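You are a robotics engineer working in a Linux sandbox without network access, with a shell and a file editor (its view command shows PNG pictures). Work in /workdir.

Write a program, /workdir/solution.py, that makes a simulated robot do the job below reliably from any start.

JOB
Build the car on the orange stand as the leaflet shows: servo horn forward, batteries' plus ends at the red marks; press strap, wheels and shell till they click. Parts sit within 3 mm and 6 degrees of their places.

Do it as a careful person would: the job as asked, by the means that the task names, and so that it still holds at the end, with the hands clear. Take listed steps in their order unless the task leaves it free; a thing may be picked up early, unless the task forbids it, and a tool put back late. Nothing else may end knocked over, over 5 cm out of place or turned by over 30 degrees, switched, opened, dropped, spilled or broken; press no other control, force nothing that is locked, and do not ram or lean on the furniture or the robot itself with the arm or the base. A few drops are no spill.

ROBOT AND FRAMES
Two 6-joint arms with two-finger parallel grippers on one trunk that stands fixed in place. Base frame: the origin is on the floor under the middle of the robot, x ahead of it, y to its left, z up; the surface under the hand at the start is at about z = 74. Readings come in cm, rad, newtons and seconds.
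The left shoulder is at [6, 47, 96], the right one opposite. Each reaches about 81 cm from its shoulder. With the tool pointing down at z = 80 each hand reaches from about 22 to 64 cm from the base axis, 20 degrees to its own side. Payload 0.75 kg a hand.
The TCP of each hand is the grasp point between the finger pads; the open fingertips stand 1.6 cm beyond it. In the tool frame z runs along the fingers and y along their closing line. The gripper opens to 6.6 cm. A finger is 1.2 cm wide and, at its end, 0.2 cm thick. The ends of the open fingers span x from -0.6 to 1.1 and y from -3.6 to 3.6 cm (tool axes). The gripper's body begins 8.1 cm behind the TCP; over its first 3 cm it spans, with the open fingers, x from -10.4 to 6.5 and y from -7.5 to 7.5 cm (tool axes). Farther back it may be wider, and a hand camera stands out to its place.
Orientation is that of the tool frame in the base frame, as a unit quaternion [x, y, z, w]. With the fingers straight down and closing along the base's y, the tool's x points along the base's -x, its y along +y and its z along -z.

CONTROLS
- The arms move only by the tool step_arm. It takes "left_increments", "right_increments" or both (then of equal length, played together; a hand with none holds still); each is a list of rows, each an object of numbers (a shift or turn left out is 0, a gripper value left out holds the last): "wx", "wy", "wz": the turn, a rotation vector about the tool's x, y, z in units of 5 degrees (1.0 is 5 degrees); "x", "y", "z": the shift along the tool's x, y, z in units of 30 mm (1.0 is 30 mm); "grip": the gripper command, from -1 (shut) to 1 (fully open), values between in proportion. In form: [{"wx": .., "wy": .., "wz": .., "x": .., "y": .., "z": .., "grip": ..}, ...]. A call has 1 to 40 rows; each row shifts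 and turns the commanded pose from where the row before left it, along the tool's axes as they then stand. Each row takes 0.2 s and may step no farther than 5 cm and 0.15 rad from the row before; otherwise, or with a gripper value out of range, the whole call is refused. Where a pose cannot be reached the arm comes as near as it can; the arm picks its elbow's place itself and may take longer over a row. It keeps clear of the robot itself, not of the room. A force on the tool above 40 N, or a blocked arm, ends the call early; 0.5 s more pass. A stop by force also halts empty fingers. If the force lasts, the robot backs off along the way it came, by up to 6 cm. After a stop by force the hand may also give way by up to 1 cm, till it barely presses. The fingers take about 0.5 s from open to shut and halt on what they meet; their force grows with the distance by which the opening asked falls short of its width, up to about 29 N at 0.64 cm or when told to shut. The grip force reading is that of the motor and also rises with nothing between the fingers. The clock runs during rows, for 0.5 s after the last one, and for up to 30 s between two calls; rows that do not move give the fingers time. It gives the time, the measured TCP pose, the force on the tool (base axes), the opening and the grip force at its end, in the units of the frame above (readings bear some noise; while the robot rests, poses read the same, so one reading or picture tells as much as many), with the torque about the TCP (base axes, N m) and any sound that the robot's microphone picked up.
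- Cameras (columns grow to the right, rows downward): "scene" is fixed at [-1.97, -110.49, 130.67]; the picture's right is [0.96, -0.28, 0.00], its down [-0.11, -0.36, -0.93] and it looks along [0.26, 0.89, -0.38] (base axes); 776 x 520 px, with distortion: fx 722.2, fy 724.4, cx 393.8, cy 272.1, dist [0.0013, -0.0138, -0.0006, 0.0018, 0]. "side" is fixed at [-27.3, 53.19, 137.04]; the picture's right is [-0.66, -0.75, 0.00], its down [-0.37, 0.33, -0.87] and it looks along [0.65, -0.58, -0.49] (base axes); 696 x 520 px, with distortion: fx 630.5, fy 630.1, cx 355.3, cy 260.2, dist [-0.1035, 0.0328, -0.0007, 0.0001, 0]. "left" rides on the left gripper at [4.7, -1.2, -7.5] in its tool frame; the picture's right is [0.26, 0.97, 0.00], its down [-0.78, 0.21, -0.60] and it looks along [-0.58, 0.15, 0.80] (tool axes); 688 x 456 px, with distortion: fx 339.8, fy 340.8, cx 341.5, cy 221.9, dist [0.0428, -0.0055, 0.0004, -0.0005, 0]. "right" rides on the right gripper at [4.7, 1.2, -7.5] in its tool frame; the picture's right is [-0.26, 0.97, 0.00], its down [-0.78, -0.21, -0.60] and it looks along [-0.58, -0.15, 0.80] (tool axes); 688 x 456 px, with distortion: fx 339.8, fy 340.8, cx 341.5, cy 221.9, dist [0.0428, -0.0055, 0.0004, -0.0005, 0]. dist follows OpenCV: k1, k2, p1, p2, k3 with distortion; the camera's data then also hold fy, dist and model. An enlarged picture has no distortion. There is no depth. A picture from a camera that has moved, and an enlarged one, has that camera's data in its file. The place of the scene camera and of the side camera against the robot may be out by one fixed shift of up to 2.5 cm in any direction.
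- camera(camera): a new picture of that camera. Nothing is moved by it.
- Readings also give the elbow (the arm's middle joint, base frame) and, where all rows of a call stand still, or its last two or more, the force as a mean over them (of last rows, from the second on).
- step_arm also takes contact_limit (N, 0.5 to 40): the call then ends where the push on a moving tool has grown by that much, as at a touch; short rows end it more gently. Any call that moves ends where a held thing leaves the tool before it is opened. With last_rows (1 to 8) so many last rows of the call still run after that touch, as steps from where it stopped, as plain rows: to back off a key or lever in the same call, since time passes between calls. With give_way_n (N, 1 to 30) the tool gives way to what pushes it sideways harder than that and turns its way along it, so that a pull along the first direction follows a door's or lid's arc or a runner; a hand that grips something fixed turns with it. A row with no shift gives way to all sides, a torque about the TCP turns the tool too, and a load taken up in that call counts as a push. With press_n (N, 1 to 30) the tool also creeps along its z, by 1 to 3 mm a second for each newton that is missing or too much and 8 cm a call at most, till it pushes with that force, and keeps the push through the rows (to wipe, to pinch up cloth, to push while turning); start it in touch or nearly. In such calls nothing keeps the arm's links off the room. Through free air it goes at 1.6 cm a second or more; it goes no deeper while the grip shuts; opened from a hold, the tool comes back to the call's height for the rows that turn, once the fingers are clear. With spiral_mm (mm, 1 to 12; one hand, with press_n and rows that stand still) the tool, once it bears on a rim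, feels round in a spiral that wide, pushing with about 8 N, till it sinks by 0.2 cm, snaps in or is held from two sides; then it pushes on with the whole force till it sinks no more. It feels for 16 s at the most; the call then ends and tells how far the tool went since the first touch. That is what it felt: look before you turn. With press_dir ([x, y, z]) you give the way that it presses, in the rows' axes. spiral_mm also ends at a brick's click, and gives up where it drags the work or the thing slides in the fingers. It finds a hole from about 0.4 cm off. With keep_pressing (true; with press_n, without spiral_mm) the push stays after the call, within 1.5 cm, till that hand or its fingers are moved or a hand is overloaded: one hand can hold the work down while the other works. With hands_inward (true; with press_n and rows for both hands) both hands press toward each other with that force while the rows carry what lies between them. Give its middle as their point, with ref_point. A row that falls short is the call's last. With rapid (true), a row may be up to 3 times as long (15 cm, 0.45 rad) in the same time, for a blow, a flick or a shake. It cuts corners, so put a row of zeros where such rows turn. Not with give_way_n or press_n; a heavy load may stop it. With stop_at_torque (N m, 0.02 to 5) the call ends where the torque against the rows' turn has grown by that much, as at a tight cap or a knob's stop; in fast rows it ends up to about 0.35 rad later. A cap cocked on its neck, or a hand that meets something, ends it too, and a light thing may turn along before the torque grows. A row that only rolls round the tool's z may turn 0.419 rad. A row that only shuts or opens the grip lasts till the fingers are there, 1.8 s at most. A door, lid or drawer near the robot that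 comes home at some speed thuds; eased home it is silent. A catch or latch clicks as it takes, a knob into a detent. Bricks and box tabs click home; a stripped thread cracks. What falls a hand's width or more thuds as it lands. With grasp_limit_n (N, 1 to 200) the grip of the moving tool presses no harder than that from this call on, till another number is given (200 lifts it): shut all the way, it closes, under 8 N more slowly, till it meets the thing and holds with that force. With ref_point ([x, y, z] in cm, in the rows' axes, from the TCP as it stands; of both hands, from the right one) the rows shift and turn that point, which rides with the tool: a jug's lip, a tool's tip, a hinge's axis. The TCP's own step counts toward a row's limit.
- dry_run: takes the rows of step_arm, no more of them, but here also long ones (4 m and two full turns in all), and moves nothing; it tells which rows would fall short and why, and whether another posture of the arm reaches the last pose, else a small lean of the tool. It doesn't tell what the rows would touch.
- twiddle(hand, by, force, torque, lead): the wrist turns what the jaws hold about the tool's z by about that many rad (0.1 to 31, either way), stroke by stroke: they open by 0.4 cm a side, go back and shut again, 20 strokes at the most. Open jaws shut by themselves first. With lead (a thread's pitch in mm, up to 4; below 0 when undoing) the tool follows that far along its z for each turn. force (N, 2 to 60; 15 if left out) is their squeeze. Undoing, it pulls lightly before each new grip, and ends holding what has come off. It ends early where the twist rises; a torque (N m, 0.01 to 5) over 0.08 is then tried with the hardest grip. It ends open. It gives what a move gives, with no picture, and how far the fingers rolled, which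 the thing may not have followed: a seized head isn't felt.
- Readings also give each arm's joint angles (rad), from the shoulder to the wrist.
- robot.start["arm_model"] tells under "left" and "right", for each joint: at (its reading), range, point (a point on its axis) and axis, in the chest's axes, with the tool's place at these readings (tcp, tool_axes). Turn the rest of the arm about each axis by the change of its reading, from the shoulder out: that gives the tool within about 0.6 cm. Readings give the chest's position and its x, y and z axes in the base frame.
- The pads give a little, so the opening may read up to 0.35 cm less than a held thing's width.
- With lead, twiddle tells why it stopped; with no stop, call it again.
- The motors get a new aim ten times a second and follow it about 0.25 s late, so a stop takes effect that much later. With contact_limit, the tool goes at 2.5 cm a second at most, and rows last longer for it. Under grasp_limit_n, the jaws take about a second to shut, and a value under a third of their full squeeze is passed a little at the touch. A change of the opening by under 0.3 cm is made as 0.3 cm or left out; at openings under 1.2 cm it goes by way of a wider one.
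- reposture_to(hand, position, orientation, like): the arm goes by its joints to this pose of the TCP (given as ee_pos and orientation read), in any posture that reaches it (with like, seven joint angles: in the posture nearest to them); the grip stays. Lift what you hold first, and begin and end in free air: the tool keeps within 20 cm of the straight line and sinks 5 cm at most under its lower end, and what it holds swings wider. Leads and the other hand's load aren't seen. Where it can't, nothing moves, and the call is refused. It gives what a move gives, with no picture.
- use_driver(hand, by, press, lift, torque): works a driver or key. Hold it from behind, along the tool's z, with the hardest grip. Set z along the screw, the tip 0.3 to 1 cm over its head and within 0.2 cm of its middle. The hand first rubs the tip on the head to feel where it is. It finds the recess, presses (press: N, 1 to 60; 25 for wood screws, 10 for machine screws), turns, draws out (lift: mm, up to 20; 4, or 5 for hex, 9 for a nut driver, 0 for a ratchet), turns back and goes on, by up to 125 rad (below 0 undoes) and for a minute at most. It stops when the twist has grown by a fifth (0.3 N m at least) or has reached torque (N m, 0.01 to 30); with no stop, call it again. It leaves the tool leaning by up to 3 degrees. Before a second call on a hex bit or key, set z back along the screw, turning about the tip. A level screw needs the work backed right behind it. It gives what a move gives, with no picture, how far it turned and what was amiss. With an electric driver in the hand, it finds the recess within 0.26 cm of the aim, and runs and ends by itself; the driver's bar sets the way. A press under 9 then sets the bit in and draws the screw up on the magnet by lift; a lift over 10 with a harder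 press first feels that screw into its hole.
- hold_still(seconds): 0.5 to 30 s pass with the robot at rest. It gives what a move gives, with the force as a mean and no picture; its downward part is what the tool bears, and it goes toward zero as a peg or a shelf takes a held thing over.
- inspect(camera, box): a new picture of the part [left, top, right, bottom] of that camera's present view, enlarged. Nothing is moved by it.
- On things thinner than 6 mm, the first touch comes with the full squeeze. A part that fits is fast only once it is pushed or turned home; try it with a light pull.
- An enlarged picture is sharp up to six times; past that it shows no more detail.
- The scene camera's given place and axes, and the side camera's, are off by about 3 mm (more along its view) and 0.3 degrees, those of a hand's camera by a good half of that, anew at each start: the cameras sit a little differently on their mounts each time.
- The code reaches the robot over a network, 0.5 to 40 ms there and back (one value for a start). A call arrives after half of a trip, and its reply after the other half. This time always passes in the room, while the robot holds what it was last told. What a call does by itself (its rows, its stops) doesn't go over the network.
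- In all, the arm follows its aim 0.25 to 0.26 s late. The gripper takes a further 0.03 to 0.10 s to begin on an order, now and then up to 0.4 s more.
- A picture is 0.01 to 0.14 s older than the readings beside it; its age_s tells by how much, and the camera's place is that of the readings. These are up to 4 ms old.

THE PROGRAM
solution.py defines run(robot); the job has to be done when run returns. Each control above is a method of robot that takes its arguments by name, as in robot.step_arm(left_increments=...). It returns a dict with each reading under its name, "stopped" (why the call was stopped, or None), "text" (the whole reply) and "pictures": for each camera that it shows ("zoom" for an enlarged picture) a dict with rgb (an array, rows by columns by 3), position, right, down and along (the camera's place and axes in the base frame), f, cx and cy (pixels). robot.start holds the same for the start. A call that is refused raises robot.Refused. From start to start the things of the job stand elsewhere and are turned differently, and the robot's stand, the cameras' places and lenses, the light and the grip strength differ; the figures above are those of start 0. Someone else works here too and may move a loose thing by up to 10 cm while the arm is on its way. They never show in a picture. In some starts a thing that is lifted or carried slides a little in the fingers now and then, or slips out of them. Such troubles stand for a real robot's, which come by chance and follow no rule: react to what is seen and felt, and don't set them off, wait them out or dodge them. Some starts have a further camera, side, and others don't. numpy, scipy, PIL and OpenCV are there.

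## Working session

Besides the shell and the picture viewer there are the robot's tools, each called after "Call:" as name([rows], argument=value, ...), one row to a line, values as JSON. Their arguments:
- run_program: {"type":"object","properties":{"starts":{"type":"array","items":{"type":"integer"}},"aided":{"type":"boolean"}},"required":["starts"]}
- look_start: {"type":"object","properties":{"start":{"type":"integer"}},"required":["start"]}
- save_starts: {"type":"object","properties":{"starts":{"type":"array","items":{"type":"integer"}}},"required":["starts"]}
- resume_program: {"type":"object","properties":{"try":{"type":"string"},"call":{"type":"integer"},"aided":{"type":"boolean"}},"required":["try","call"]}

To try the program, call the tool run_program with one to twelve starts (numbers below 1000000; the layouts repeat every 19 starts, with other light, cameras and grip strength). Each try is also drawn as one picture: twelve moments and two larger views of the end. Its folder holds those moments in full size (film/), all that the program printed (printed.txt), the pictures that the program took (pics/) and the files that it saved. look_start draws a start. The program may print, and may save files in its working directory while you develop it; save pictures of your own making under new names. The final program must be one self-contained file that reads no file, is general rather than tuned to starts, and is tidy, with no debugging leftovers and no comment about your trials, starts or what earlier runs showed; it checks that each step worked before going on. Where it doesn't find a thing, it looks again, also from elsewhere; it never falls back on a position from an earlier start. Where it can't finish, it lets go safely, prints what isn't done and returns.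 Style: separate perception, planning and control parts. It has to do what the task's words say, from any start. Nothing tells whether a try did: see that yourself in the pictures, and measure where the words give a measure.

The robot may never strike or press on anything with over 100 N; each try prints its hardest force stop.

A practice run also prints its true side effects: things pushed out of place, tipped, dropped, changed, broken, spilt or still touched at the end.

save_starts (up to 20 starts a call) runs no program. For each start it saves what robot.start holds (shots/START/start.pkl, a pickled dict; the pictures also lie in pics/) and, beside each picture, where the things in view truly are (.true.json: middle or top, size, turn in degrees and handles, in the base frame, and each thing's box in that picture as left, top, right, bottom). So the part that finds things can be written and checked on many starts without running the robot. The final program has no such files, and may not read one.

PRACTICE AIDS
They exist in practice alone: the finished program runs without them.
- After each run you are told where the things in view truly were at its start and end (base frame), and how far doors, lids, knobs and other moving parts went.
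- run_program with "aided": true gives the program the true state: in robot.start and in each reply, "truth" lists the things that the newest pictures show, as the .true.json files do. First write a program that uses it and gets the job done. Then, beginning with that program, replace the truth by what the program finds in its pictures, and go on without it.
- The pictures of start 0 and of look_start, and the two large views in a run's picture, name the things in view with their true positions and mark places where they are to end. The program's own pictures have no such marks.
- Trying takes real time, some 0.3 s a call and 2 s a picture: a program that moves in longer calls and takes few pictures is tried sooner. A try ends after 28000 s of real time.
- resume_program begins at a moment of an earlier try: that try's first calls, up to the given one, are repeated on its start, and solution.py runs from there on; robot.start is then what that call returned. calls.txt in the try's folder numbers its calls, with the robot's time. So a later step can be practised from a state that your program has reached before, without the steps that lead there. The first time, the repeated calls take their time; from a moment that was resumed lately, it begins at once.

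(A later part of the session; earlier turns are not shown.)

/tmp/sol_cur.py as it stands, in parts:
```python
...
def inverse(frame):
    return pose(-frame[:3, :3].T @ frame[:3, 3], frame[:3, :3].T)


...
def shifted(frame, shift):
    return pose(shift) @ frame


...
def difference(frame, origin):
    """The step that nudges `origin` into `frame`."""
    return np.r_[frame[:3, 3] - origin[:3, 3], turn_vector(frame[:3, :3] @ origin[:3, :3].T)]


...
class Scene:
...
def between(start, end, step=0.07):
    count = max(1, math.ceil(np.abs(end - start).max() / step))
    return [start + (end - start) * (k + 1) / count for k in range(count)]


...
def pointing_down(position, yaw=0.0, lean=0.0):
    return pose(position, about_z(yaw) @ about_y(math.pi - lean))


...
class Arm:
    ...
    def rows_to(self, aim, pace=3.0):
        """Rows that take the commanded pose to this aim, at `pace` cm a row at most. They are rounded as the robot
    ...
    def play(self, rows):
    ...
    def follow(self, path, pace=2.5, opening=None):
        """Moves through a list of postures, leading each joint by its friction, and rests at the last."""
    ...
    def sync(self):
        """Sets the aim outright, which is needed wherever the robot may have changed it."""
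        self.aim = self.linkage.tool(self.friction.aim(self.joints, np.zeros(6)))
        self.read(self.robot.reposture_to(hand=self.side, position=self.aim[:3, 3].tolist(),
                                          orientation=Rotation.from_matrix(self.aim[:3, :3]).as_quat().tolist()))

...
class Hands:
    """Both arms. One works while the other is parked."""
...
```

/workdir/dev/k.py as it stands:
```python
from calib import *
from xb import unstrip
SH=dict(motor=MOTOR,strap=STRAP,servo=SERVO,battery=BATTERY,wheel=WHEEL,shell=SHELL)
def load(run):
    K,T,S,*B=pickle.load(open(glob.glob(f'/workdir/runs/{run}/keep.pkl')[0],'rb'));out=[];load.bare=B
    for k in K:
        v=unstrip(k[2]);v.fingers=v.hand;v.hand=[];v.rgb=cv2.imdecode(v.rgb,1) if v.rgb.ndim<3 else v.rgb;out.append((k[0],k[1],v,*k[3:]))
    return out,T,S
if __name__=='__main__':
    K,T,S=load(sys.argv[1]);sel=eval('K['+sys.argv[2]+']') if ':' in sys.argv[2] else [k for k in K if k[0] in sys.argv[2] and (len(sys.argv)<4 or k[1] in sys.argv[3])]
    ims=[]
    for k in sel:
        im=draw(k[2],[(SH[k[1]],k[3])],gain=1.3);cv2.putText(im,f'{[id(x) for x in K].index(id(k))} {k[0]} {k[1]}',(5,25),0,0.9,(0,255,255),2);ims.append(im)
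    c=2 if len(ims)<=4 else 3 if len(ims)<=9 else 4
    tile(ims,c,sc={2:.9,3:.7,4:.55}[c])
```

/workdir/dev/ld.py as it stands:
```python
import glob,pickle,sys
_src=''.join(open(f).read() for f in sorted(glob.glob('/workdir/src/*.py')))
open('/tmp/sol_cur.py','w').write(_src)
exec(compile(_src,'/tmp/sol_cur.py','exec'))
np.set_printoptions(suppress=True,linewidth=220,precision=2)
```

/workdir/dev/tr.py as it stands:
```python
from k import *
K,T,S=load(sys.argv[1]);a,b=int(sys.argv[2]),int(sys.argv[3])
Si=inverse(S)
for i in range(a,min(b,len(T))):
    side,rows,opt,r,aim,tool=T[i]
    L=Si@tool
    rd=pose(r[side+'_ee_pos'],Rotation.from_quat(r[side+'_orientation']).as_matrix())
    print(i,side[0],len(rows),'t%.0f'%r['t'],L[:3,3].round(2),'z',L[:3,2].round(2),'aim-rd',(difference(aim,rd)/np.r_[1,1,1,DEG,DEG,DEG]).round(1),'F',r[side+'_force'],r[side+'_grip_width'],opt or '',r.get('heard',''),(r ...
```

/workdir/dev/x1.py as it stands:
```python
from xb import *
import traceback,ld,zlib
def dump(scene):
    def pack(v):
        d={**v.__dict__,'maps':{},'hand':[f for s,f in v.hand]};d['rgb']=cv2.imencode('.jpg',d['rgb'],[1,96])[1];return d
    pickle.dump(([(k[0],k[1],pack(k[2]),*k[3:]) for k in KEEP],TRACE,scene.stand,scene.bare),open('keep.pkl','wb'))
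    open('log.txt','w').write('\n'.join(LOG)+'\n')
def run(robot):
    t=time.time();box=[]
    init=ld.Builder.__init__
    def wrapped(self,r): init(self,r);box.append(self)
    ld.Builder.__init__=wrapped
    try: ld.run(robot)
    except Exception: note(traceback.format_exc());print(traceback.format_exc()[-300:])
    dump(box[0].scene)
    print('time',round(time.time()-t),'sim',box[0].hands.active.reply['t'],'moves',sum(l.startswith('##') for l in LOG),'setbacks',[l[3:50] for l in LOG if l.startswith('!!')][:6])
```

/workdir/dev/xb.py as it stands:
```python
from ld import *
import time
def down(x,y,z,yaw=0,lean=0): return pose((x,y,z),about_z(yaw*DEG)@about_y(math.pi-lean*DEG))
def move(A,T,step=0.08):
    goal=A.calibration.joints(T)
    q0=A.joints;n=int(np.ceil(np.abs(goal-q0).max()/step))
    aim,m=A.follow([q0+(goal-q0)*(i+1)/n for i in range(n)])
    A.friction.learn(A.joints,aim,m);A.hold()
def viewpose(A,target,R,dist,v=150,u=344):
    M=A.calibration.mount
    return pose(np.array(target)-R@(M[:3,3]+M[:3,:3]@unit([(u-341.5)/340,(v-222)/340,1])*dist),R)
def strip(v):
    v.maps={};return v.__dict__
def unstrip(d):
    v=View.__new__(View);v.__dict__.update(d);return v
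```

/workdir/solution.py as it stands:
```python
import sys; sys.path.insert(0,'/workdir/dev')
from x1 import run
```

View /workdir/dev/s.png

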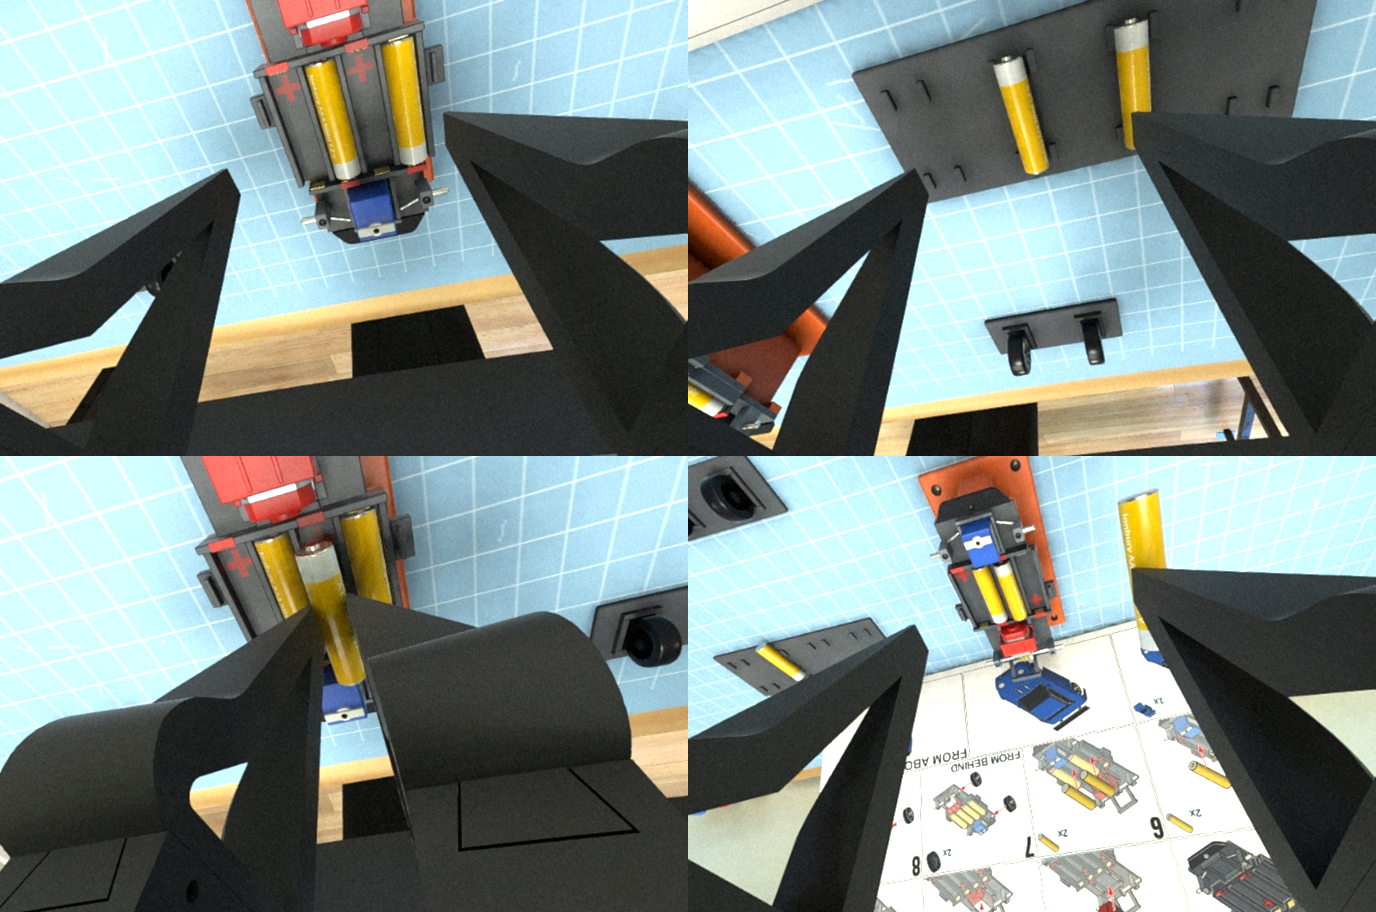

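```bash
cd /workdir; for s in 1 4; do echo == $s; grep -v "settle\|search\|   see\|rack\|spokes\|  stand\|room\|grasp" runs/023_start$s/log.txt | sed 's/\[array.*//' | cut -c1-130 | awk '/^!!.*no battery/{n++; if(n>1)next} {print}' | head -150 | tr -s ' '; done
```

```text
== 1
fingers right [ 0.07 -0.13 -0.3 ] 0.93
fingers left [-0.02 -0.07 -0.08] 0.92
stand right [ 53.22 -14.99 79.23] yaw 0 up 1.00 0.91 0.70 0.95
stand left [ 55.27 -14.93 79.22] yaw 0 up 1.00 0.87 0.70 1.00
leaflet [ 9.92 -5.08] 2.26
## motor left False from [47.89 16.46 74.77] to [42. -5. 74.77] cost 7.10 call 13
 hold [-0.02 -0.02 -0.03] [-0.82 1.32 -0.18] 0.72 0.63 0.91
## motor right True from [41.91 -4.89 74.85] to [ 56.26 -14.98 80. ] cost 1.90 call 34
 hold [ 0.03 0. -0.04] [-0.21 -0.8 0.38] 0.83 0.77 0.91
 peck [0.1 0.06 0.38] 
 push [0.13 0.03 0.33] [10.1, 5.3, 9.4] 
 peck [ 0.04 -0.02 0.15] 
 push [ 0.04 -0.02 0.14] [-0.8, 0.1, 8.0] 
 peck [0.14 0.08 0.31] 
 push [0.14 0.08 0.28] [9.7, 5.6, 8.1] 
 peck [-0.08 -0. 0.43] 
 push [-0.04 0.01 0.28] [12.9, 8.4, 8.6] 
 peck [0.07 0.04 0.08] 
 push [0.09 0.03 0.05] [12.8, 8.6, 11.8] 
 seated [ 0.09 -0.05 0.1 ] [-0.22 -1.6 -0.16] 0.82 0.76 1.00
## motor strap left False from [61.72 11.75 74.63] to [42. -7. 74.64] cost 9.97 call 78
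 hold [-0.06 0.01 0.08] [-0.54 -0.14 -0.18] 0.95 0.68 0.83
## motor strap right True from [41.95 -7.12 74.59] to [ 56.31 -14.99 80.35] cost 1.90 call 98
 hold [-0. -0.01 -0.03] [-0.28 -0.97 -0.01] 0.81 0.94 0.86
 peck [0.07 0.05 0.27] 
 push [0.1 0.03 0.15] [15.2, 11.0, 11.9] 
 press 8 [0.06 0. 0.07] [-7.0, -2.5, 9.6] snap
 seated [ 0.03 -0. 0.06] [ 0.25 -5.48 -0.04] 0.94 0.88 0.35
## steering servo right False from [48.93 -0.81 74.85] to [ 44. -23. 74.85] cost 6.16 call 122
 hold [-0.07 -0.01 0.03] [-0.11 -1.47 0.17] 0.89 0.91 0.77
## steering servo right True from [ 43.9 -23. 74.78] to [ 48.53 -15. 80.11] cost 0.09 call 141
 hold [-0.08 -0.01 0.12] [-0.45 -0.1 0.08] 0.86 0.73 0.80
 peck [ 0.07 -0.02 0.1 ] 
 push [ 0.03 -0.03 -0.07] [1.0, 0.9, 8.0] 
 seated [-0.02 -0.03 -0.03] [-0.58 0.47 -0.52] 0.85 0.77 1.00
## battery in bay 1 right True from [ 58.06 -29.63 74.92] to [ 52.24 -17.06 80.03] cost 0.20 call 163
 hold [0.03 0.01 0.01] [-0. 1.79 -0.1 ] 0.86 0.05 0.44
 peck [-0.07 -0.08 0.2 ] 
 push [-0.09 -0.12 0.05] [1.1, 0.9, 9.8] 
 heel [-0.04 -0.1 0.05]
 seated [-0.06 -0.06 0.04] [-0.33 0.32 -0.85] 0.86 0.60 0.98
## battery in bay 3 right True from [ 58.06 -33.84 74.92] to [ 52.24 -14.32 80.03] cost 0.95 call 188
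 hold [ 0.05 -0. -0.03] [0. 0.25 0.35] 0.86 -0.08 0.40
 peck [-0.04 0.01 0.27] 
 push [-0.03 0.02 0.2 ] [-7.1, -4.3, 8.0] 
 heel [-0.03 0.14 0.19]
 seated [-0.08 0.07 0.08] [0.09 0.24 0.25] 0.98 0.55 0.97
## battery in bay 2 right True from [ 58.08 -38. 74.92] to [ 52.25 -15.69 80.02] cost 1.01 call 219
 hold [ 0.03 0.02 -0. ] [ 0.01 2.11 -0.36] 0.84 0.21 0.44
 peck [0.36 0.15 0.33] 
 push [0.35 0.15 0.26] [-1.5, -1.5, 7.7] 
 peck [0.3 0.21 0.38] 
 push [0.3 0.15 0.25] [10.1, 6.6, 10.4] 
 peck [0.38 0.12 0.27] 
 push [0.39 0.12 0.25] [-0.9, -0.6, 9.1] 
 heel [0. 0.15 0.24]
 seated [0.06 0.01 0.04] [ 0.07 0.14 -0.51] 0.91 0.58 0.97
## battery in bay 4 right True from [ 58.09 -42.17 74.92] to [ 52.22 -12.94 80.02] cost 1.06 call 259
 hold [-0.51 -0.03 0.31] [ -0.13 -10.64 -1.36] 0.61 0.78 0.36
 peck [0.18 0.06 0.08] 
 push [ 0.15 0.04 -0.05] [-21.9, -14.5, 5.4] 
 heel [-0.05 0.04 -0.04]
 seated [-0.51 0.11 0.47] [ 0.05 5.02 -3.59] 0.81 0.58 1.00
## battery in bay 4 right True from [ 51.77 -12.81 80.26] to [ 52.25 -12.93 80.03] cost 1.09 call 283
 hold [-0.56 -0. -0.02] [-0.06 3. -0.66] 0.58 0.38 0.39
 peck [ 0.25 -0.15 0.49] 
 push [ 0.24 -0.07 0.28] [-11.3, -8.2, 4.1] 
 peck [ 0.3 -0.04 0.26] 
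 push [ 0.33 -0.02 0.24] [11.6, 9.3, 12.2] 
 heel [ 0.13 -0. 0.27]
 seated [-0.04 -0.06 -0.16] [ 0.64 4.09 -0.09] 0.90 0.69 0.88
!! Setback no battery can be reached
== 4
fingers right [ 0.22 0.21 -0.19] 0.94
fingers left [-0.22 0.22 0.15] 0.95
stand right [41.2 -5. 79.24] yaw 0 up 1.00 0.92 0.67 0.77
stand left [39.16 -4.95 79.25] yaw 0 up 1.00 0.86 0.72 0.71
leaflet [10.17 -0.83] -1.46
## motor left False from [30.57 23.12 74.77] to [32. 3. 74.77] cost 2.63 call 13
 hold [ 0.01 0. -0.04] [-0.65 9.83 -0.54] 0.64 0.47 0.93
## motor right True from [31.98 3.07 74.98] to [44.24 -5. 80.01] cost 0.63 call 32
 hold [-0. 0.01 -0.04] [ 0.17 -1.39 -0.13] 0.79 0.84 0.92
 peck [0.17 0.19 0.4 ] 
 push [0.18 0.2 0.4 ] [0.5, 0.6, 9.3] 
 peck [0.04 0. 0.36] 
 push [ 0.05 -0.02 0.36] [12.2, 14.9, 11.3] 
 peck [0.21 0.11 0.4 ] 
 push [0.16 0.08 0.25] [10.0, 10.0, 9.8] 
 peck [0. 0.05 0.34] 
 push [0. 0.03 0.35] [12.7, 13.7, 13.0] 
 peck [0.08 0.17 0.33] 
 push [0.08 0.17 0.34] [8.7, 9.1, 12.0] 
 peck [ 0.04 -0.04 0.36] 
 push [ 0.05 -0.05 0.37] [13.0, 13.8, 11.0] 
 hold [ 0.01 0.01 -0.06] [ 0.67 -4.41 0.27] 0.81 0.55 0.92
 peck [ 0.09 -0.06 0.38] 
 push [ 0.1 -0.07 0.38] [6.5, 8.1, 10.4] 
 peck [ 0.04 -0.07 0.37] 
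 push [ 0.05 -0.07 0.37] [4.1, 5.1, 9.5] 
 peck [0.14 0.07 0.33] 
 push [0.15 0.09 0.33] [-11.4, -10.4, 8.7] 
 peck [-0.09 0.01 0.38] 
 push [-0.09 -0.01 0.39] [8.1, 7.6, 10.1] 
 peck [0.13 0.08 0.36] 
 push [0.13 0.07 0.35] [-1.7, -0.6, 8.3] 
 peck [ 0.04 -0.03 0.37] 
 push [ 0.04 -0.03 0.37] [9.7, 10.9, 10.2] 
 hold [ 0.01 -0. -0.02] [ 0.49 -0.45 0.14] 0.81 0.82 0.92
 peck [0.03 0.12 0.33] 
 push [0.03 0.13 0.34] [0.1, 0.8, 10.2] 
 peck [0.07 0.12 0.36] 
 push [0.07 0.13 0.37] [5.4, 6.9, 10.8] 
 peck [0.14 0.02 0.38] 
 push [0.14 0.01 0.38] [7.9, 9.2, 11.2] 
 peck [0.02 0.07 0.38] 
 push [0.02 0.07 0.38] [10.3, 11.2, 11.4] 
 peck [-0.05 0.2 0.34] 
 push [-0.05 0.2 0.34] [10.7, 9.3, 11.4] 
 peck [ 0.03 -0.08 0.4 ] 
 push [ 0.03 -0.09 0.39] [-0.9, -0.7, 9.8] 
!! Setback the motor does not go in
 hold [-0.02 -0.01 0.03] [ 0.27 0.02 -0.37] 0.84 0.74 0.92
## motor right True from [31.97 2.83 74.77] to [44.24 -5. 80.04] cost 0.13 call 159
 hold [-0.03 0.01 -0.03] [ 0.42 -1.47 0.61] 0.80 0.82 0.91
 peck [0.07 0. 0.1 ] 
 push [0.09 0. 0.07] [6.7, 7.5, 9.8] 
 seated [ 0.03 -0.03 0.09] [-1.44 -1.27 0.2 ] 0.80 0.74 1.00
## motor strap right True from [29.39 -1.09 74.63] to [44.31 -5. 80.38] cost 0.11 call 183
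 hold [-0.05 -0.01 0.05] [ 0.09 -0.4 0.59] 0.99 0.94 0.83
 peck [0.02 0. 0.2 ] 
 push [ 0.02 -0.03 0.08] [6.9, 7.6, 10.8] 
 press 8 [ 0.03 -0.03 0.08] [12.6, 13.9, 14.3] 
 press 11 [ 0.03 -0.04 0.08] [8.5, 9.2, 16.8] 
 press 14 [ 0.05 -0.05 0.09] [10.3, 11.8, 19.6] 
 press 17 [ 0.05 -0.05 0.09] [12.5, 13.0, 21.8] 
 press 20 [ 0.06 -0.05 0.09] [-0.2, -0.6, 22.4] 
 press 24 [ 0.06 -0.09 0.05] [15.6, 17.0, 28.1] 
 press 28 [ 0.1 -0.06 -0.05] [14.4, 16.4, 29.2] snap
 seated [-0.06 0.01 0.08] [-0.01 1.48 0.88] 0.94 0.87 0.36
## steering servo left True from [42.43 9.23 74.85] to [36.54 -5. 80.12] cost 1.78 call 212
 hold [ 0.06 -0.01 -0. ] [ 0.13 -0.43 -0.35] 0.76 0.17 0.84
 peck [ 0.01 -0. 0.29] 
 push [-0.03 0.04 0.01] [12.5, -22.0, 10.6] 
 seated [-0.03 0.02 -0.09] [ 3.09 -0.68 -0.08] 0.86 0.46 1.00
## battery in bay 1 right True from [ 46.07 -19.61 74.92] to [40.25 -7.1 80.01] cost 0.71 call 240
 hold [-0.03 0.01 -0.02] [ 0. 0.25 -0.13] 0.92 -0.00 0.38
 peck [0.09 0.07 0.48] 
 push [0.06 0.04 0.34] [-4.9, -5.7, 7.0] 
 peck [0.03 0.06 0.3 ] 
 push [0.03 0.01 0.23] [-6.0, -6.5, 6.2] 
 heel [0.23 0.01 0.16]
 seated [ 0.2 -0.03 0.2 ] [-0.23 -1.28 -0.6 ] 0.82 0.64 0.96
## battery in bay 1 right True from [40.43 -7.11 79.97] to [40.24 -7.09 80.02] cost 0.73 call 274
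 hold [-0.14 -0.01 -0.03] [ 0.04 -6.42 -0.19] 0.89 0.07 0.34
 peck [-0.08 0. 0.11] 
 push [-0.09 -0.04 -0.09] [4.0, 4.8, 8.5] 
 heel [ 0. -0.04 -0.09]
 seated [ 0.01 -0.01 -0.02] [ 0.01 -1.54 0.41] 0.97 0.70 0.98
## battery in bay 3 right True from [ 46.07 -23.82 74.92] to [40.24 -4.34 80.03] cost 0.22 call 299
 hold [ 0.01 -0.01 -0.04] [-0.02 0.78 0.29] 0.87 0.10 0.37
 peck [-0.12 -0.06 0.49] 
 push [-0.13 -0.08 0.31] [5.2, 6.7, 7.4] 
 peck [-0.07 -0.07 0.05] 
 push [-0.06 -0.11 0.01] [9.7, 11.8, 11.9] 
 heel [ 0. -0.08 0.01]
 seated [-0.08 -0. 0.07] [ 0.19 -0.23 0.28] 0.98 0.54 0.97
## battery in bay 2 right True from [ 46.06 -32.2 74.92] to [40.25 -5.7 80.02] cost 0.70 call 329
 hold [-0.13 0.01 0. ] [ 0.01 -8.12 -0.28] 0.81 0.68 0.37
 peck [0.18 0.05 0.26] 
 push [ 0.14 -0.01 0.03] [5.7, 7.4, 7.4] 
 heel [ 0.12 -0.03 0.01]
 seated [ 0.15 -0.06 -0.07] [-0.12 -0.9 0.19] 0.99 0.83 0.92
## battery in bay 4 right True from [ 46.07 -27.98 74.92] to [40.25 -2.95 80.03] cost 0.96 call 352
 hold [ 0.03 0.01 -0.02] [-0.02 0.07 -0.02] 0.91 -0.05 0.37
 peck [0.16 0.05 0.22] 
 push [ 0.04 -0.09 -0.13] [-1.2, -2.3, 5.0] 
 heel [ 0.02 -0.1 -0.14]
 seated [ 0.04 0.03 -0.02] [ 0.32 1.31 -0.82] 0.88 0.58 0.98
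## front left wheel right True from [ 32.01 -19.67 75.63] to [36.59 -8. 80.05] cost 0.94 call 376
 hold [-0.06 -0.01 0.01] [ 0.05 -1.34 -0.42] 0.93 0.74 0.91
 peck [ 0.05 -0.43 -0.02] 
 push [ 0.01 -0.06 -0.01] [2.9, 1.6, -2.1] 
 press 8 [-0. -0.01 0. ] [-12.2, -26.4, -2.5] 
 press 11 [-0. 0.01 0.02] [-8.3, -23.1, 0.1] 
 press 14 [-0.03 0.11 -0.03] [-9.2, -27.6, 1.0] snap
 seated [-0.02 0.02 0.01] [ 0.05 -0.7 0.04] 0.90 0.82 0.87
## rear left wheel right True from [ 32.01 -24.27 75.63] to [46.02 -7.99 80.01] cost 0.12 call 401
 hold [-0.07 -0.01 0.03] [ 0.04 -1.28 -0.49] 0.89 0.56 0.92
 peck [ 0.05 -0.44 -0.02] 
 push [-0.07 -0.23 0.08] [-10.6, -13.5, -4.8] 
 press 8 [-0.05 -0.03 0.05] [-1.8, -9.6, -2.8] 
 press 11 [-0.05 0.06 -0.01] [-0.9, -13.8, 0.4] snap
 seated [-0.06 0. 0.04] [-0.21 1.19 -0.04] 0.89 0.79 0.88
## front right wheel left True from [31.99 9.69 75.63] to [36.6 -1.98 80.03] cost 1.56 call 425
 hold [ 0. 0.01 -0. ] [-0.02 1.64 -0.04] 0.98 0.68 0.91
 peck [ 0.06 0.5 -0.05] 
 push [-0.04 0.18 -0.02] [1.6, -0.6, 0.2] 
 press 8 [-0.05 0.17 -0.03] [-4.9, 18.2, -0.2] 
 press 11 [-0.06 0.14 -0.03] [-5.7, 19.8, 0.5] 
 press 14 [-0.04 0.09 -0.03] [0.6, 10.5, 5.9] 
 press 17 [-0.05 0.08 -0.03] [-7.7, 30.4, 4.2] 
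 stop stopped in row 2 (left hand): the force on the tool passed its limit at 40 N (the readings are from after the stop); the 
 pull [-0.14 0.89 -0.07]
 peck [ 0.06 0.49 -0.02] 
 push [-0.05 0.26 0.04] [-3.3, 10.8, -4.2] 
 press 8 [-0.03 0.11 0.06] [-6.4, 20.4, -5.0] 
 press 11 [-0.03 -0. -0. ] [-0.8, 11.3, -1.9] snap
 seated [-0.03 0. 0.04] [0.09 0.61 0.19] 0.89 0.74 0.88
## rear right wheel left True from [31.98 14.29 75.63] to [46.04 -2. 80. ] cost 1.55 call 462
 hold [-0.01 0.01 -0.05] [ 0. 0.62 -0.17] 1.00 0.71 0.92
 peck [ 0.07 0.56 -0.01] 
 push [-0.1 0.24 0.06] [-4.0, 6.8, -2.8] 
 press 8 [-0.06 0.16 0.1 ] [-1.8, 11.3, -3.0] 
 press 11 [-0.05 0.13 0.09] [-3.3, 16.0, -0.1] 
 stop stopped in row 3 (left hand): the force on the tool passed its limit at 40 N (the readings are from after the stop); the 
 seated [-0.04 0.03 0.05] [ 0.34 -0.26 0.47] 0.96 0.93 0.88
 seated [-0.03 0.03 -0.04] [-0.23 -0.7 -0.42] 0.82 0.79 0.93
 seated [ 0.06 -0.05 0.06] [-0.26 -2.91 0.34] 0.94 0.59 0.97
 seated [ 0. -0.03 -0.01] [ 1.74 -0.72 0.23] 0.92 0.65 0.96
 seated [-0.09 -0.04 -0.08] [ 0.5 -1.07 0.28] 0.95 0.71 0.90
 seated [ 0.09 -0.06 0.01] [ 3.48 -3.14 0.91] 0.78 0.61 0.96
!! Setback no battery can be reached
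```

```bash
cd /workdir/dev; grep -n "room\|see motor\|## motor\|grasp" ../runs/023_start4/log.txt | head -16 | cut -c1-140; python k.py 023_start4 hold,seat motor
```

```text
12:   see motor [30.57 23.12 74.77] yaw 133 up 1.00  0.74 0.64 1.00
24:## motor left False from [30.57 23.12 74.77] to [32.    3.   74.77] cost 2.63 call 13
25:   see motor [30.57 23.14 74.77] yaw 133 up 1.00  0.65 0.45 1.00
27:  grasp 1.87 2.00 from 3.80 33.20
30:## motor right True from [31.98  3.07 74.98] to [44.24 -5.   80.01] cost 0.63 call 32
31:   see motor [32.02  2.92 74.77] yaw 119 up 1.00  0.77 0.67 1.00
33:  grasp 1.87 2.00 from 3.80 33.20
36:  room -0.16
51:  room -0.17
66:  room -0.17
82:## motor right True from [31.97  2.83 74.77] to [44.24 -5.   80.04] cost 0.13 call 159
83:   see motor [31.96  2.84 74.77] yaw 120 up 1.00  0.77 0.65 1.00
86:  grasp 1.87 2.00 from 3.80 33.30
89:  room -0.01
94:## motor strap right True from [29.39 -1.09 74.63] to [44.31 -5.   80.38] cost 0.11 call 183
97:  grasp 2.38 2.43 from 3.73 33.30
```

View /workdir/dev/s.png

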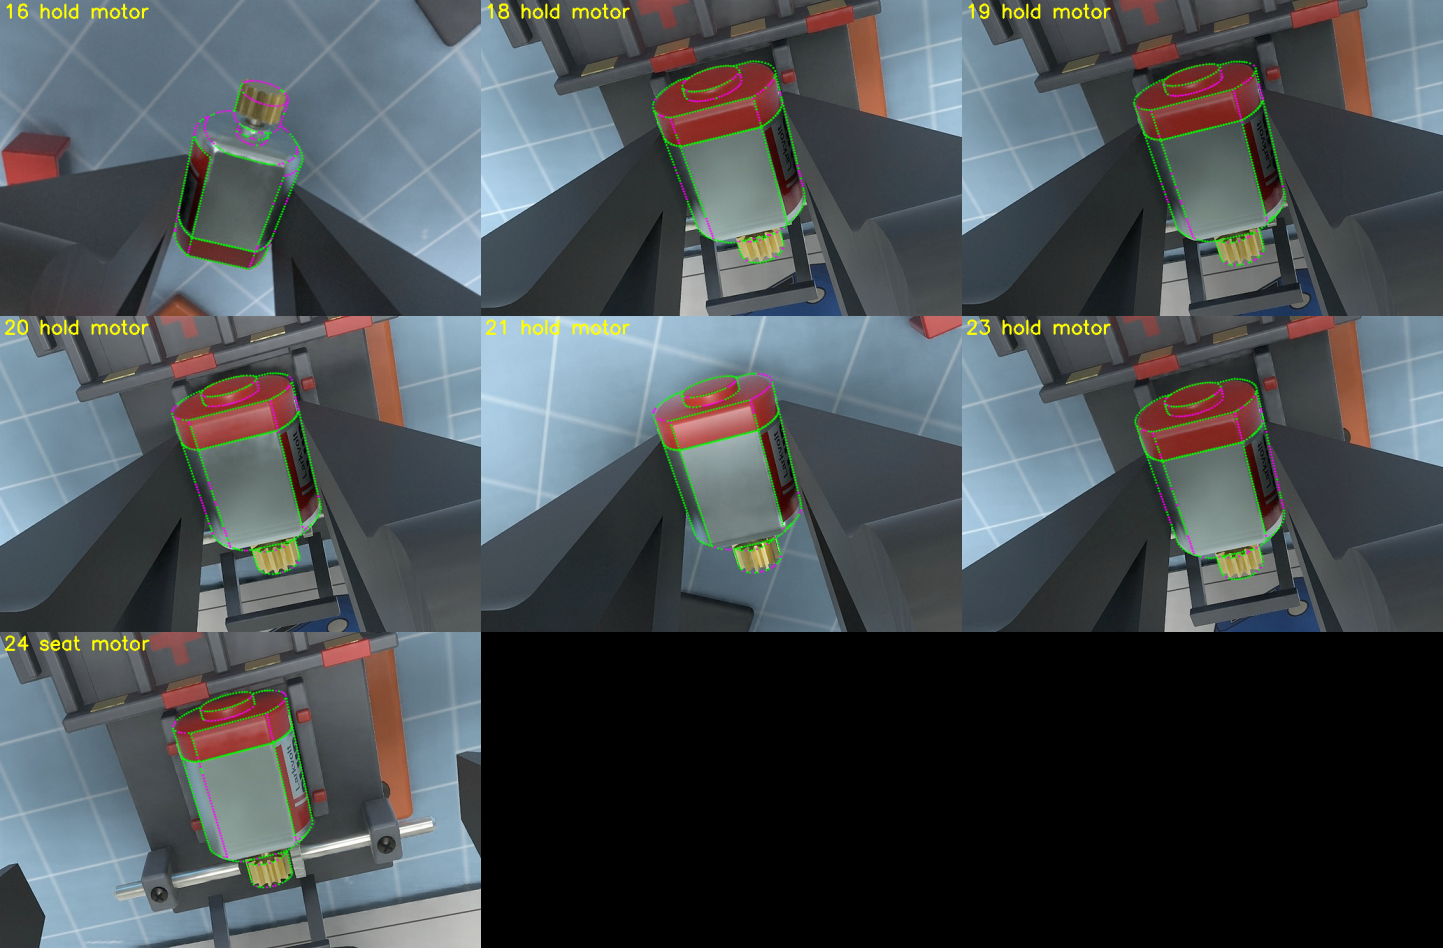

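```bash
cd /workdir/dev; python tr.py 023_start4 54 62 | cut -c1-150; python tr.py 023_start4 172 178 | cut -c1-150; sed -n 30,36p ../runs/023_start4/log.txt | cut -c1-150; python - <<'EOF'
from k import *
K,T,S=load('023_start4')
for i in (18,23):
    k=K[i];v=k[2];print(difference(inverse(v.fingers[0])@k[3],np.eye(4))[:3], (inverse(v.fingers[0])@k[3])[:3,:3].round(2).tolist())
EOF
```

```text
54 r 5 t162 [2.84 0.07 2.25] z [-0.03  0.   -1.  ] aim-rd [ 0.5  0.8  3.2  2.8 -2.5  0.3] F [1.3, 0.3, -7.4] 1.87   
55 r 9 t164 [2.85 0.03 0.66] z [-0.03  0.   -1.  ] aim-rd [ 0.2  0.1  0.2  0.4 -0.3  0.1] F [6.6, 7.7, 10.1] 1.87   
56 r 4 t166 [2.86 0.01 0.66] z [-0.02  0.   -1.  ] aim-rd [-0.  -0.1 -0.1 -0.2  0.2  0. ] F [12.2, 14.9, 11.3] 1.87   
57 r 6 t168 [2.84 0.15 2.33] z [-0.02  0.   -1.  ] aim-rd [ 0.5  0.7  3.2  2.5 -2.3  0.3] F [2.3, 1.8, -6.9] 1.87   
58 r 7 t169 [ 2.74 -0.12  0.84] z [-0.03 -0.01 -1.  ] aim-rd [ 0.4  0.2  0.7  0.8 -0.8 -0.1] F [-7.4, -8.6, 2.0] 1.87   
59 r 5 t171 [3.05 0.21 2.35] z [-0.03  0.   -1.  ] aim-rd [ 0.6  0.4  3.2  2.6 -2.4 -0.2] F [-1.1, -0.3, -7.9] 1.87   
60 r 9 t173 [3.03 0.14 0.7 ] z [-0.03  0.   -1.  ] aim-rd [ 0.1  0.   0.2  0.3 -0.4 -0.1] F [3.9, 6.1, 8.5] 1.87   
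61 r 4 t175 [2.97 0.12 0.55] z [-0.02  0.   -1.  ] aim-rd [ 0.  -0.1  0.1 -0.2  0.2  0. ] F [10.0, 10.0, 9.8] 1.87   
172 r 4 t378 [ 2.98 -0.08  2.26] z [-0.03  0.01 -1.  ] aim-rd [ 0.3  0.2  0.7  0.9 -0.5 -0.1] F [-16.2, -17.5, 0.3] 1.87   
173 r 7 t380 [2.92 0.05 1.17] z [-0.03  0.01 -1.  ] aim-rd [ 0.   0.2  0.4  0.4 -0.4  0.1] F [2.9, 2.8, 5.0] 1.87   
174 r 5 t382 [ 3.05 -0.06  2.22] z [-0.03  0.01 -1.  ] aim-rd [ 0.7  0.5  3.3  2.5 -2.2 -0.2] F [-0.4, 1.4, -6.7] 1.87   
175 r 6 t383 [3.   0.   1.32] z [-0.03  0.   -1.  ] aim-rd [ 0.1  0.3  0.4  0.6 -0.4  0.2] F [-3.9, -5.4, 4.4] 1.87   
176 r 4 t385 [3.02 0.01 2.12] z [-0.03  0.   -1.  ] aim-rd [ 0.6  0.5  3.3  2.7 -2.4 -0.2] F [-0.2, -0.3, -7.9] 1.87   
177 r 9 t387 [3.05 0.02 0.59] z [-0.03  0.   -1.  ] aim-rd [ 0.1  0.1  0.3  0.5 -0.4  0. ] F [-1.7, -2.7, 5.5] 1.87   
## motor right True from [31.98  3.07 74.98] to [44.24 -5.   80.01] cost 0.63 call 32
   see motor [32.02  2.92 74.77] yaw 119 up 1.00  0.77 0.67 1.00
    settle [0.13 0.14 0.09]
  grasp 1.87 2.00 from 3.80 33.20
  hold [-0.    0.01 -0.04] [ 0.17 -1.39 -0.13] 0.79 0.84 0.92
  stand [0.01 0.   0.02] 0.06 0.90
  room -0.16
[-0.17  0.01 -0.49] [[-1.0, 0.0, 0.03], [0.0, 1.0, 0.0], [-0.03, 0.0, -1.0]]
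[ 0.01  0.01 -0.34] [[-1.0, -0.01, 0.03], [-0.01, 1.0, 0.01], [-0.03, 0.01, -1.0]]
```

```bash
cd /workdir/dev; python - <<'EOF'
from k import *
for run in ('023_start4','023_start1','023_start17'):
    K,T,S=load(run)
    for i,t in enumerate(T):
        if len(t[1])==1 and t[1][0].get('grip')==-1:
            print(run[-2:],i,t[0][0],'hold',difference(T[i-1][5],T[i-2][5])[:3],'close',difference(t[5],T[i-1][5])[:3],t[3][t[0]+'_grip_width'])
EOF
```

```text
t4 21 l hold [ 0.03 -0.04 -0.01] close [ 0.07 -0.03  0.01] 1.87
t4 41 r hold [ 0.   -0.    0.05] close [ 0.03 -0.09 -0.17] 1.87
t4 168 r hold [ 0.02 -0.07 -0.02] close [ 0.01  0.03 -0.02] 1.87
t4 190 r hold [0.07 0.02 0.01] close [ 0.    0.01 -0.01] 2.38
t4 225 l hold [ 0.01 -0.02 -0.01] close [ 0.03 -0.04 -0.01] 1.87
t4 252 r hold [ 0.06  0.04 -0.01] close [-0.04  0.02 -0.  ] 0.9
t4 283 r hold [-0.01 -0.01 -0.03] close [0.06 0.02 0.  ] 0.9
t4 307 r hold [ 0.04  0.03 -0.02] close [0. 0. 0.] 0.9
t4 336 r hold [ 0.02  0.   -0.02] close [ 0.01 -0.    0.01] 0.9
t4 360 r hold [ 0.02 -0.04 -0.02] close [-0.01  0.03  0.  ] 0.9
t4 383 r hold [ 0.01  0.01 -0.02] close [-0.   -0.02 -0.  ] 2.38
t4 408 r hold [-0.02 -0.08 -0.01] close [ 0.01 -0.01 -0.  ] 2.38
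t4 433 l hold [ 0.01 -0.03 -0.01] close [0.06 0.03 0.  ] 2.38
t4 473 l hold [0.02 0.01 0.  ] close [ 0.03 -0.    0.01] 2.38
t1 23 l hold [0.   0.01 0.  ] close [ 0.03 -0.02 -0.05] 1.88
t1 43 r hold [0.   0.05 0.05] close [ 0.04  0.03 -0.03] 1.88
t1 87 l hold [ 0.04 -0.    0.03] close [0.02 0.02 0.01] 2.4
t1 106 r hold [-0.02 -0.05  0.  ] close [-0.   -0.    0.02] 2.4
t1 129 r hold [0.02 0.01 0.01] close [0.   0.01 0.02] 1.48
t1 148 r hold [-0.04 -0.03 -0.01] close [ 0.16  0.   -0.01] 1.48
t1 171 r hold [-0.01  0.   -0.  ] close [-0.05 -0.03 -0.12] 0.88
t1 202 r hold [0.11 0.02 0.01] close [-0.01 -0.02 -0.1 ] 0.88
t1 233 r hold [ 0.07 -0.   -0.05] close [-0.01  0.1  -0.03] 0.88
t1 267 r hold [0.07 0.04 0.02] close [ 0.07 -0.15  0.01] 0.88
t1 294 r hold [ 0.03  0.02 -0.01] close [ 0.01 -0.    0.02] 0.88
17 23 l hold [-0.01  0.02 -0.01] close [-0.02  0.03  0.02] 1.87
17 56 l hold [-0.01 -0.02  0.  ] close [ 0.05 -0.07 -0.05] 2.37
17 84 l hold [0.02 0.02 0.01] close [0.03 0.01 0.01] 1.48
17 112 r hold [-0.01 -0.01 -0.01] close [-0.   -0.    0.01] 0.88
17 140 r hold [-0.06 -0.06  0.02] close [ 0.02 -0.05  0.01] 0.88
17 164 r hold [-0.01 -0.   -0.01] close [-0.01 -0.01  0.01] 0.88
17 204 r hold [0.02 0.02 0.02] close [ 0.13 -0.48  0.05] 0.86
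17 265 r hold [ 0.03 -0.01  0.01] close [ 0.04  0.07 -0.  ] 0.88
```

```bash
cd /workdir/dev; cat x2.py | head -40; for r in 018_start17 019_start17 020_start17 021_start17; do echo $r; head -c 600 ../runs/$r/printed.txt; done
```

```text
from xb import *
def run(robot):
    W=Workshop(robot);a=W.left;out={}
    for x in W.arms: x.sync()
    W.right.follow(between(W.right.joints,W.right.calibration.joints(pointing_down((30,-46,97)))))
    G=pointing_down((36,22,92),lean=7*DEG)
    a.follow(between(a.joints,a.calibration.joints(G)))
    def probe():
        a.play([{'z':-0.5,'x':0.5,'y':0.5}]*2+[STILL]*2+[{'z':0.25,'x':-0.25,'y':-0.25}]*4+[STILL]*3);return a.reading
    def test(name,f):
        a.follow(between(a.joints,a.calibration.joints(G)));a.sync();p=probe();f();d=difference(probe(),p)
        print(name,'tool axes',d[:3]@p[:3,:3],d[3:]@p[:3,:3]/DEG)
    for rows in ([{'x':0.0}],[{'z':30.0}],[{'x':-20.0}]):
        r=robot.dry_run(left_increments=rows);print({k:v for k,v in r.items() if k not in('pictures','truth')})
    print(a.aim[:3,3])
    test('small shift',lambda:a.play(([{'x':0.0149}]*9+[{'x':-0.1341}])*32))
    test('small shift y',lambda:a.play(([{'y':0.0149}]*9+[{'y':-0.1341}])*32))
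    test('small shift -z',lambda:a.play(([{'z':-0.0149}]*9+[{'z':0.1341}])*32))
    test('mid shift y',lambda:a.play(([{'y':0.06}]*9+[{'y':-0.54}])*32))
    test('even shift y',lambda:a.play(([{'y':0.06}]*5+[{'y':-0.06}]*5)*32))
    def comp(n,calls):
        q=a.linkage.joints(a.aim)
        for c in range(calls):
            rows=[]
            for k in range(n): rows+=a.rows_to(q+np.array([0,2,1,0,0,0])*DEG)+a.rows_to(q)
            a.play(rows)
    test('composition',lambda:comp(20,4))
018_start17
019_start17
far z 0.2 dq [ 0.    0.27  2.38  0.04 -2.63 -0.26]
[[-0.12  0.02  0.04  0.06  0.07  0.23  0.25  0.43  0.45  0.55]
 [ 0.12  0.01  0.1   0.05  0.03  0.12  0.03  0.08  0.1   0.12]
 [-0.37 -0.22 -0.55 -0.51 -0.39 -0.79 -0.37 -0.52 -0.58 -0.56]]
far z 0.7 dq [ 0.    0.27  2.38  0.04 -2.63 -0.26]
[[ 0.16  0.23  0.21  0.08  0.17  0.25  0.31  0.32  0.31  0.4 ]
 [ 0.19  0.07  0.12  0.06  0.04 -0.01  0.08  0.17  0.12  0.1 ]
 [-0.86 -0.78 -0.71 -0.72 -0.97 -0.73 -0.81 -0.92 -0.7  -0.71]]
far y 0.2 dq [-0.99  3.17 -5.75  0.03  2.67 -0.74]
[[ 0.66  0.54  0.59  0.71  0.72  0.7   0.79  0.77  0.9   0.9 ]
 [-0020_start17
none tool axes [ 0.2   0.17 -0.01] [0. 0. 0.]
small shift tool axes [-0.57 -0.02 -0.09] [0. 0. 0.]
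tiny shift tool axes [-0.4   0.03  0.15] [ 0.12 -0.    0.11]
small turn tool axes [0.02 0.13 0.18] [ 0.1  -0.23 -0.24]
composition one call tool axes [-0.4  -0.13  0.07] [-0.   -0.11  0.  ]
composition many calls tool axes [-0.06  0.19  0.12] [ 0.01 -0.11  0.11]
many calls shift tool axes [ 0.06  0.08 -0.08] [ 0.01 -0.23  0.11]
many still tool axes [ 0.01 -0.13 -0.05] [-0.11  0.    0.01]
021_start17
{'stopped': None, 'text': 'every row is in reach', 'every row is in reach': ''}
{'stopped': None, 'text': 'left hand would fall short: row 1 (row 1: joint 2 at its end (1 is at the shoulder); short by 48.8 cm and 0.0 rad; no clear posture reaches the last pose from here)', 'left hand would fall short': 'row 1 (row 1: joint 2 at its end (1 is at the shoulder); short by 48.8 cm and 0.0 rad; no clear posture reaches the last pose from here)'}
{'stopped': None, 'text': 'left hand would fall short: row 1 (row 1: the arm is stretched; short by 36.5 cm and 0.0 rad; no clear posture reaches the last p
```

```bash
cd /workdir/dev; cat > x2.py <<'EOF'
from xb import *
def run(robot):
    H=Hands(robot,Scene());a=H.right;rng=np.random.default_rng(0);out=[]
    for x in H.arms: x.sync()
    H.left.follow(between(H.left.joints,H.left.calibration.joints(pointing_down((30,46,97)))))
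    def stroke(goal,pace,brake):
        joints=a.calibration.joints(goal)
        weights = np.r_[[1 / 0.02] * 3, [1 / (0.6 * DEG)] * 3]
        motion = a.calibration.motion(joints) * weights[:, None]
        stuck = np.abs(joints - a.joints) < a.LEAST_SLIP
        left_out = motion[:, stuck] @ (joints - a.joints)[stuck]
        joints[stuck] = a.joints[stuck]
        joints[~stuck] += np.linalg.lstsq(motion[:, ~stuck], left_out, rcond=None)[0]
        drive = np.clip((joints - a.joints) / (0.03 * DEG), -1, 1);q0=a.joints
        rows=a.rows_to(a.friction.aim(a.joints, drive)) if pace<3 else []
        rows+=a.rows_to(a.friction.aim(joints, drive), pace)
        if brake: rows+=a.rows_to(a.friction.aim(joints, 0*drive))
        a.play(rows+[STILL]*2)
        return np.r_[difference(a.tool,goal)[:3],(a.joints-joints)/DEG,(joints-q0)/DEG]
    for name,P in (('near',(36,-14,89)),('far',(42,-3,90))):
        G=pointing_down(P)
        for k in range(3):
            a.follow(between(a.joints,a.calibration.joints(shifted(G,(3,-5,4)))));a.follow(between(a.joints,a.calibration.joints(G)))
        for back,nm in ((Z,'z'),(-Y,'y')):
          for pace,brake,L in ((0.15,0,1.8),(0.35,0,1.8),(0.9,0,1.8),(2.0,0,1.8),(3.0,0,1.8),(0.9,1,1.8),(0.35,0,0.8)):
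            E=[]
            for k in range(12):
                g=shifted(G,rng.uniform(-.2,.2,3));a.stroke(shifted(g,(L+rng.uniform(-.2,.2))*back),1.0);E.append(stroke(g,pace,brake))
            E=np.array(E);out.append('%s %s pace %.2f brake %d L %.1f mean %s sd %s jsd %s'%(name,nm,pace,brake,L,E[:,:3].mean(0),E[:,:3].std(0),E[:,3:9].std(0)))
          out.append(' dq %s'%E[:,9:].mean(0))
    open('log.txt','w').write('\n'.join(out))
EOF
sed -i 's/x1/x2/' ../solution.py
```

```text
(no output)
```

Call:
run_program(starts=[17], aided=true)

```text
start 17: the program ran to its end; ended at 1199 s after 687 calls; force stops 0; side effects: none; picture: runs/024_start17/film.png
truly, at the start (base frame, cm): club motor middle [24.2, 6.7, 74.8], turned -21.0 degrees; steering servo middle [41.4, 18.4, 74.9], turned 35.0 degrees; race battery middle [43.5, -14.6, 74.9], turned 90.0 degrees; race battery middle [43.5, -18.8, 74.9], turned 90.0 degrees; race battery middle [43.5, -23.0, 74.9], turned 90.0 degrees; race battery middle [43.5, -27.2, 74.9], turned 90.0 degrees; motor strap middle [32.5, 10.1, 74.6], turned 79.0 degrees; race wheel middle [29.5, -14.7, 75.6], turned 0.0 degrees; race wheel middle [29.5, -19.3, 75.6], turned 0.0 degrees; race wheel middle [29.5, 19.3, 75.6], turned -180.0 degrees; race wheel middle [29.5, 14.7, 75.6], turned -180.0 degrees; blue body shell middle [34.9, 35.1, 75.9], turned -122.0 degrees; model car leaflet middle [55.5, -2.4, 88.3], turned -88.0 degrees
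truly, at the end (base frame, cm): club motor middle [24.2, 6.7, 74.8], turned -21.0 degrees; steering servo middle [41.4, 18.4, 74.9], turned 35.0 degrees; race battery middle [43.5, -14.6, 74.9], turned 90.0 degrees; race battery middle [43.5, -18.8, 74.9], turned 90.0 degrees; race battery middle [43.5, -23.0, 74.9], turned 90.0 degrees; race battery middle [43.5, -27.2, 74.9], turned 90.0 degrees; motor strap middle [32.5, 10.1, 74.6], turned 79.0 degrees; race wheel middle [29.5, -14.7, 75.6], turned 0.0 degrees; race wheel middle [29.5, -19.3, 75.6], turned 0.0 degrees; race wheel middle [29.5, 14.7, 75.6], turned -180.0 degrees; blue body shell middle [34.9, 35.1, 75.9], turned -122.0 degrees; model car leaflet middle [55.5, -2.4, 88.3], turned -88.0 degrees
```

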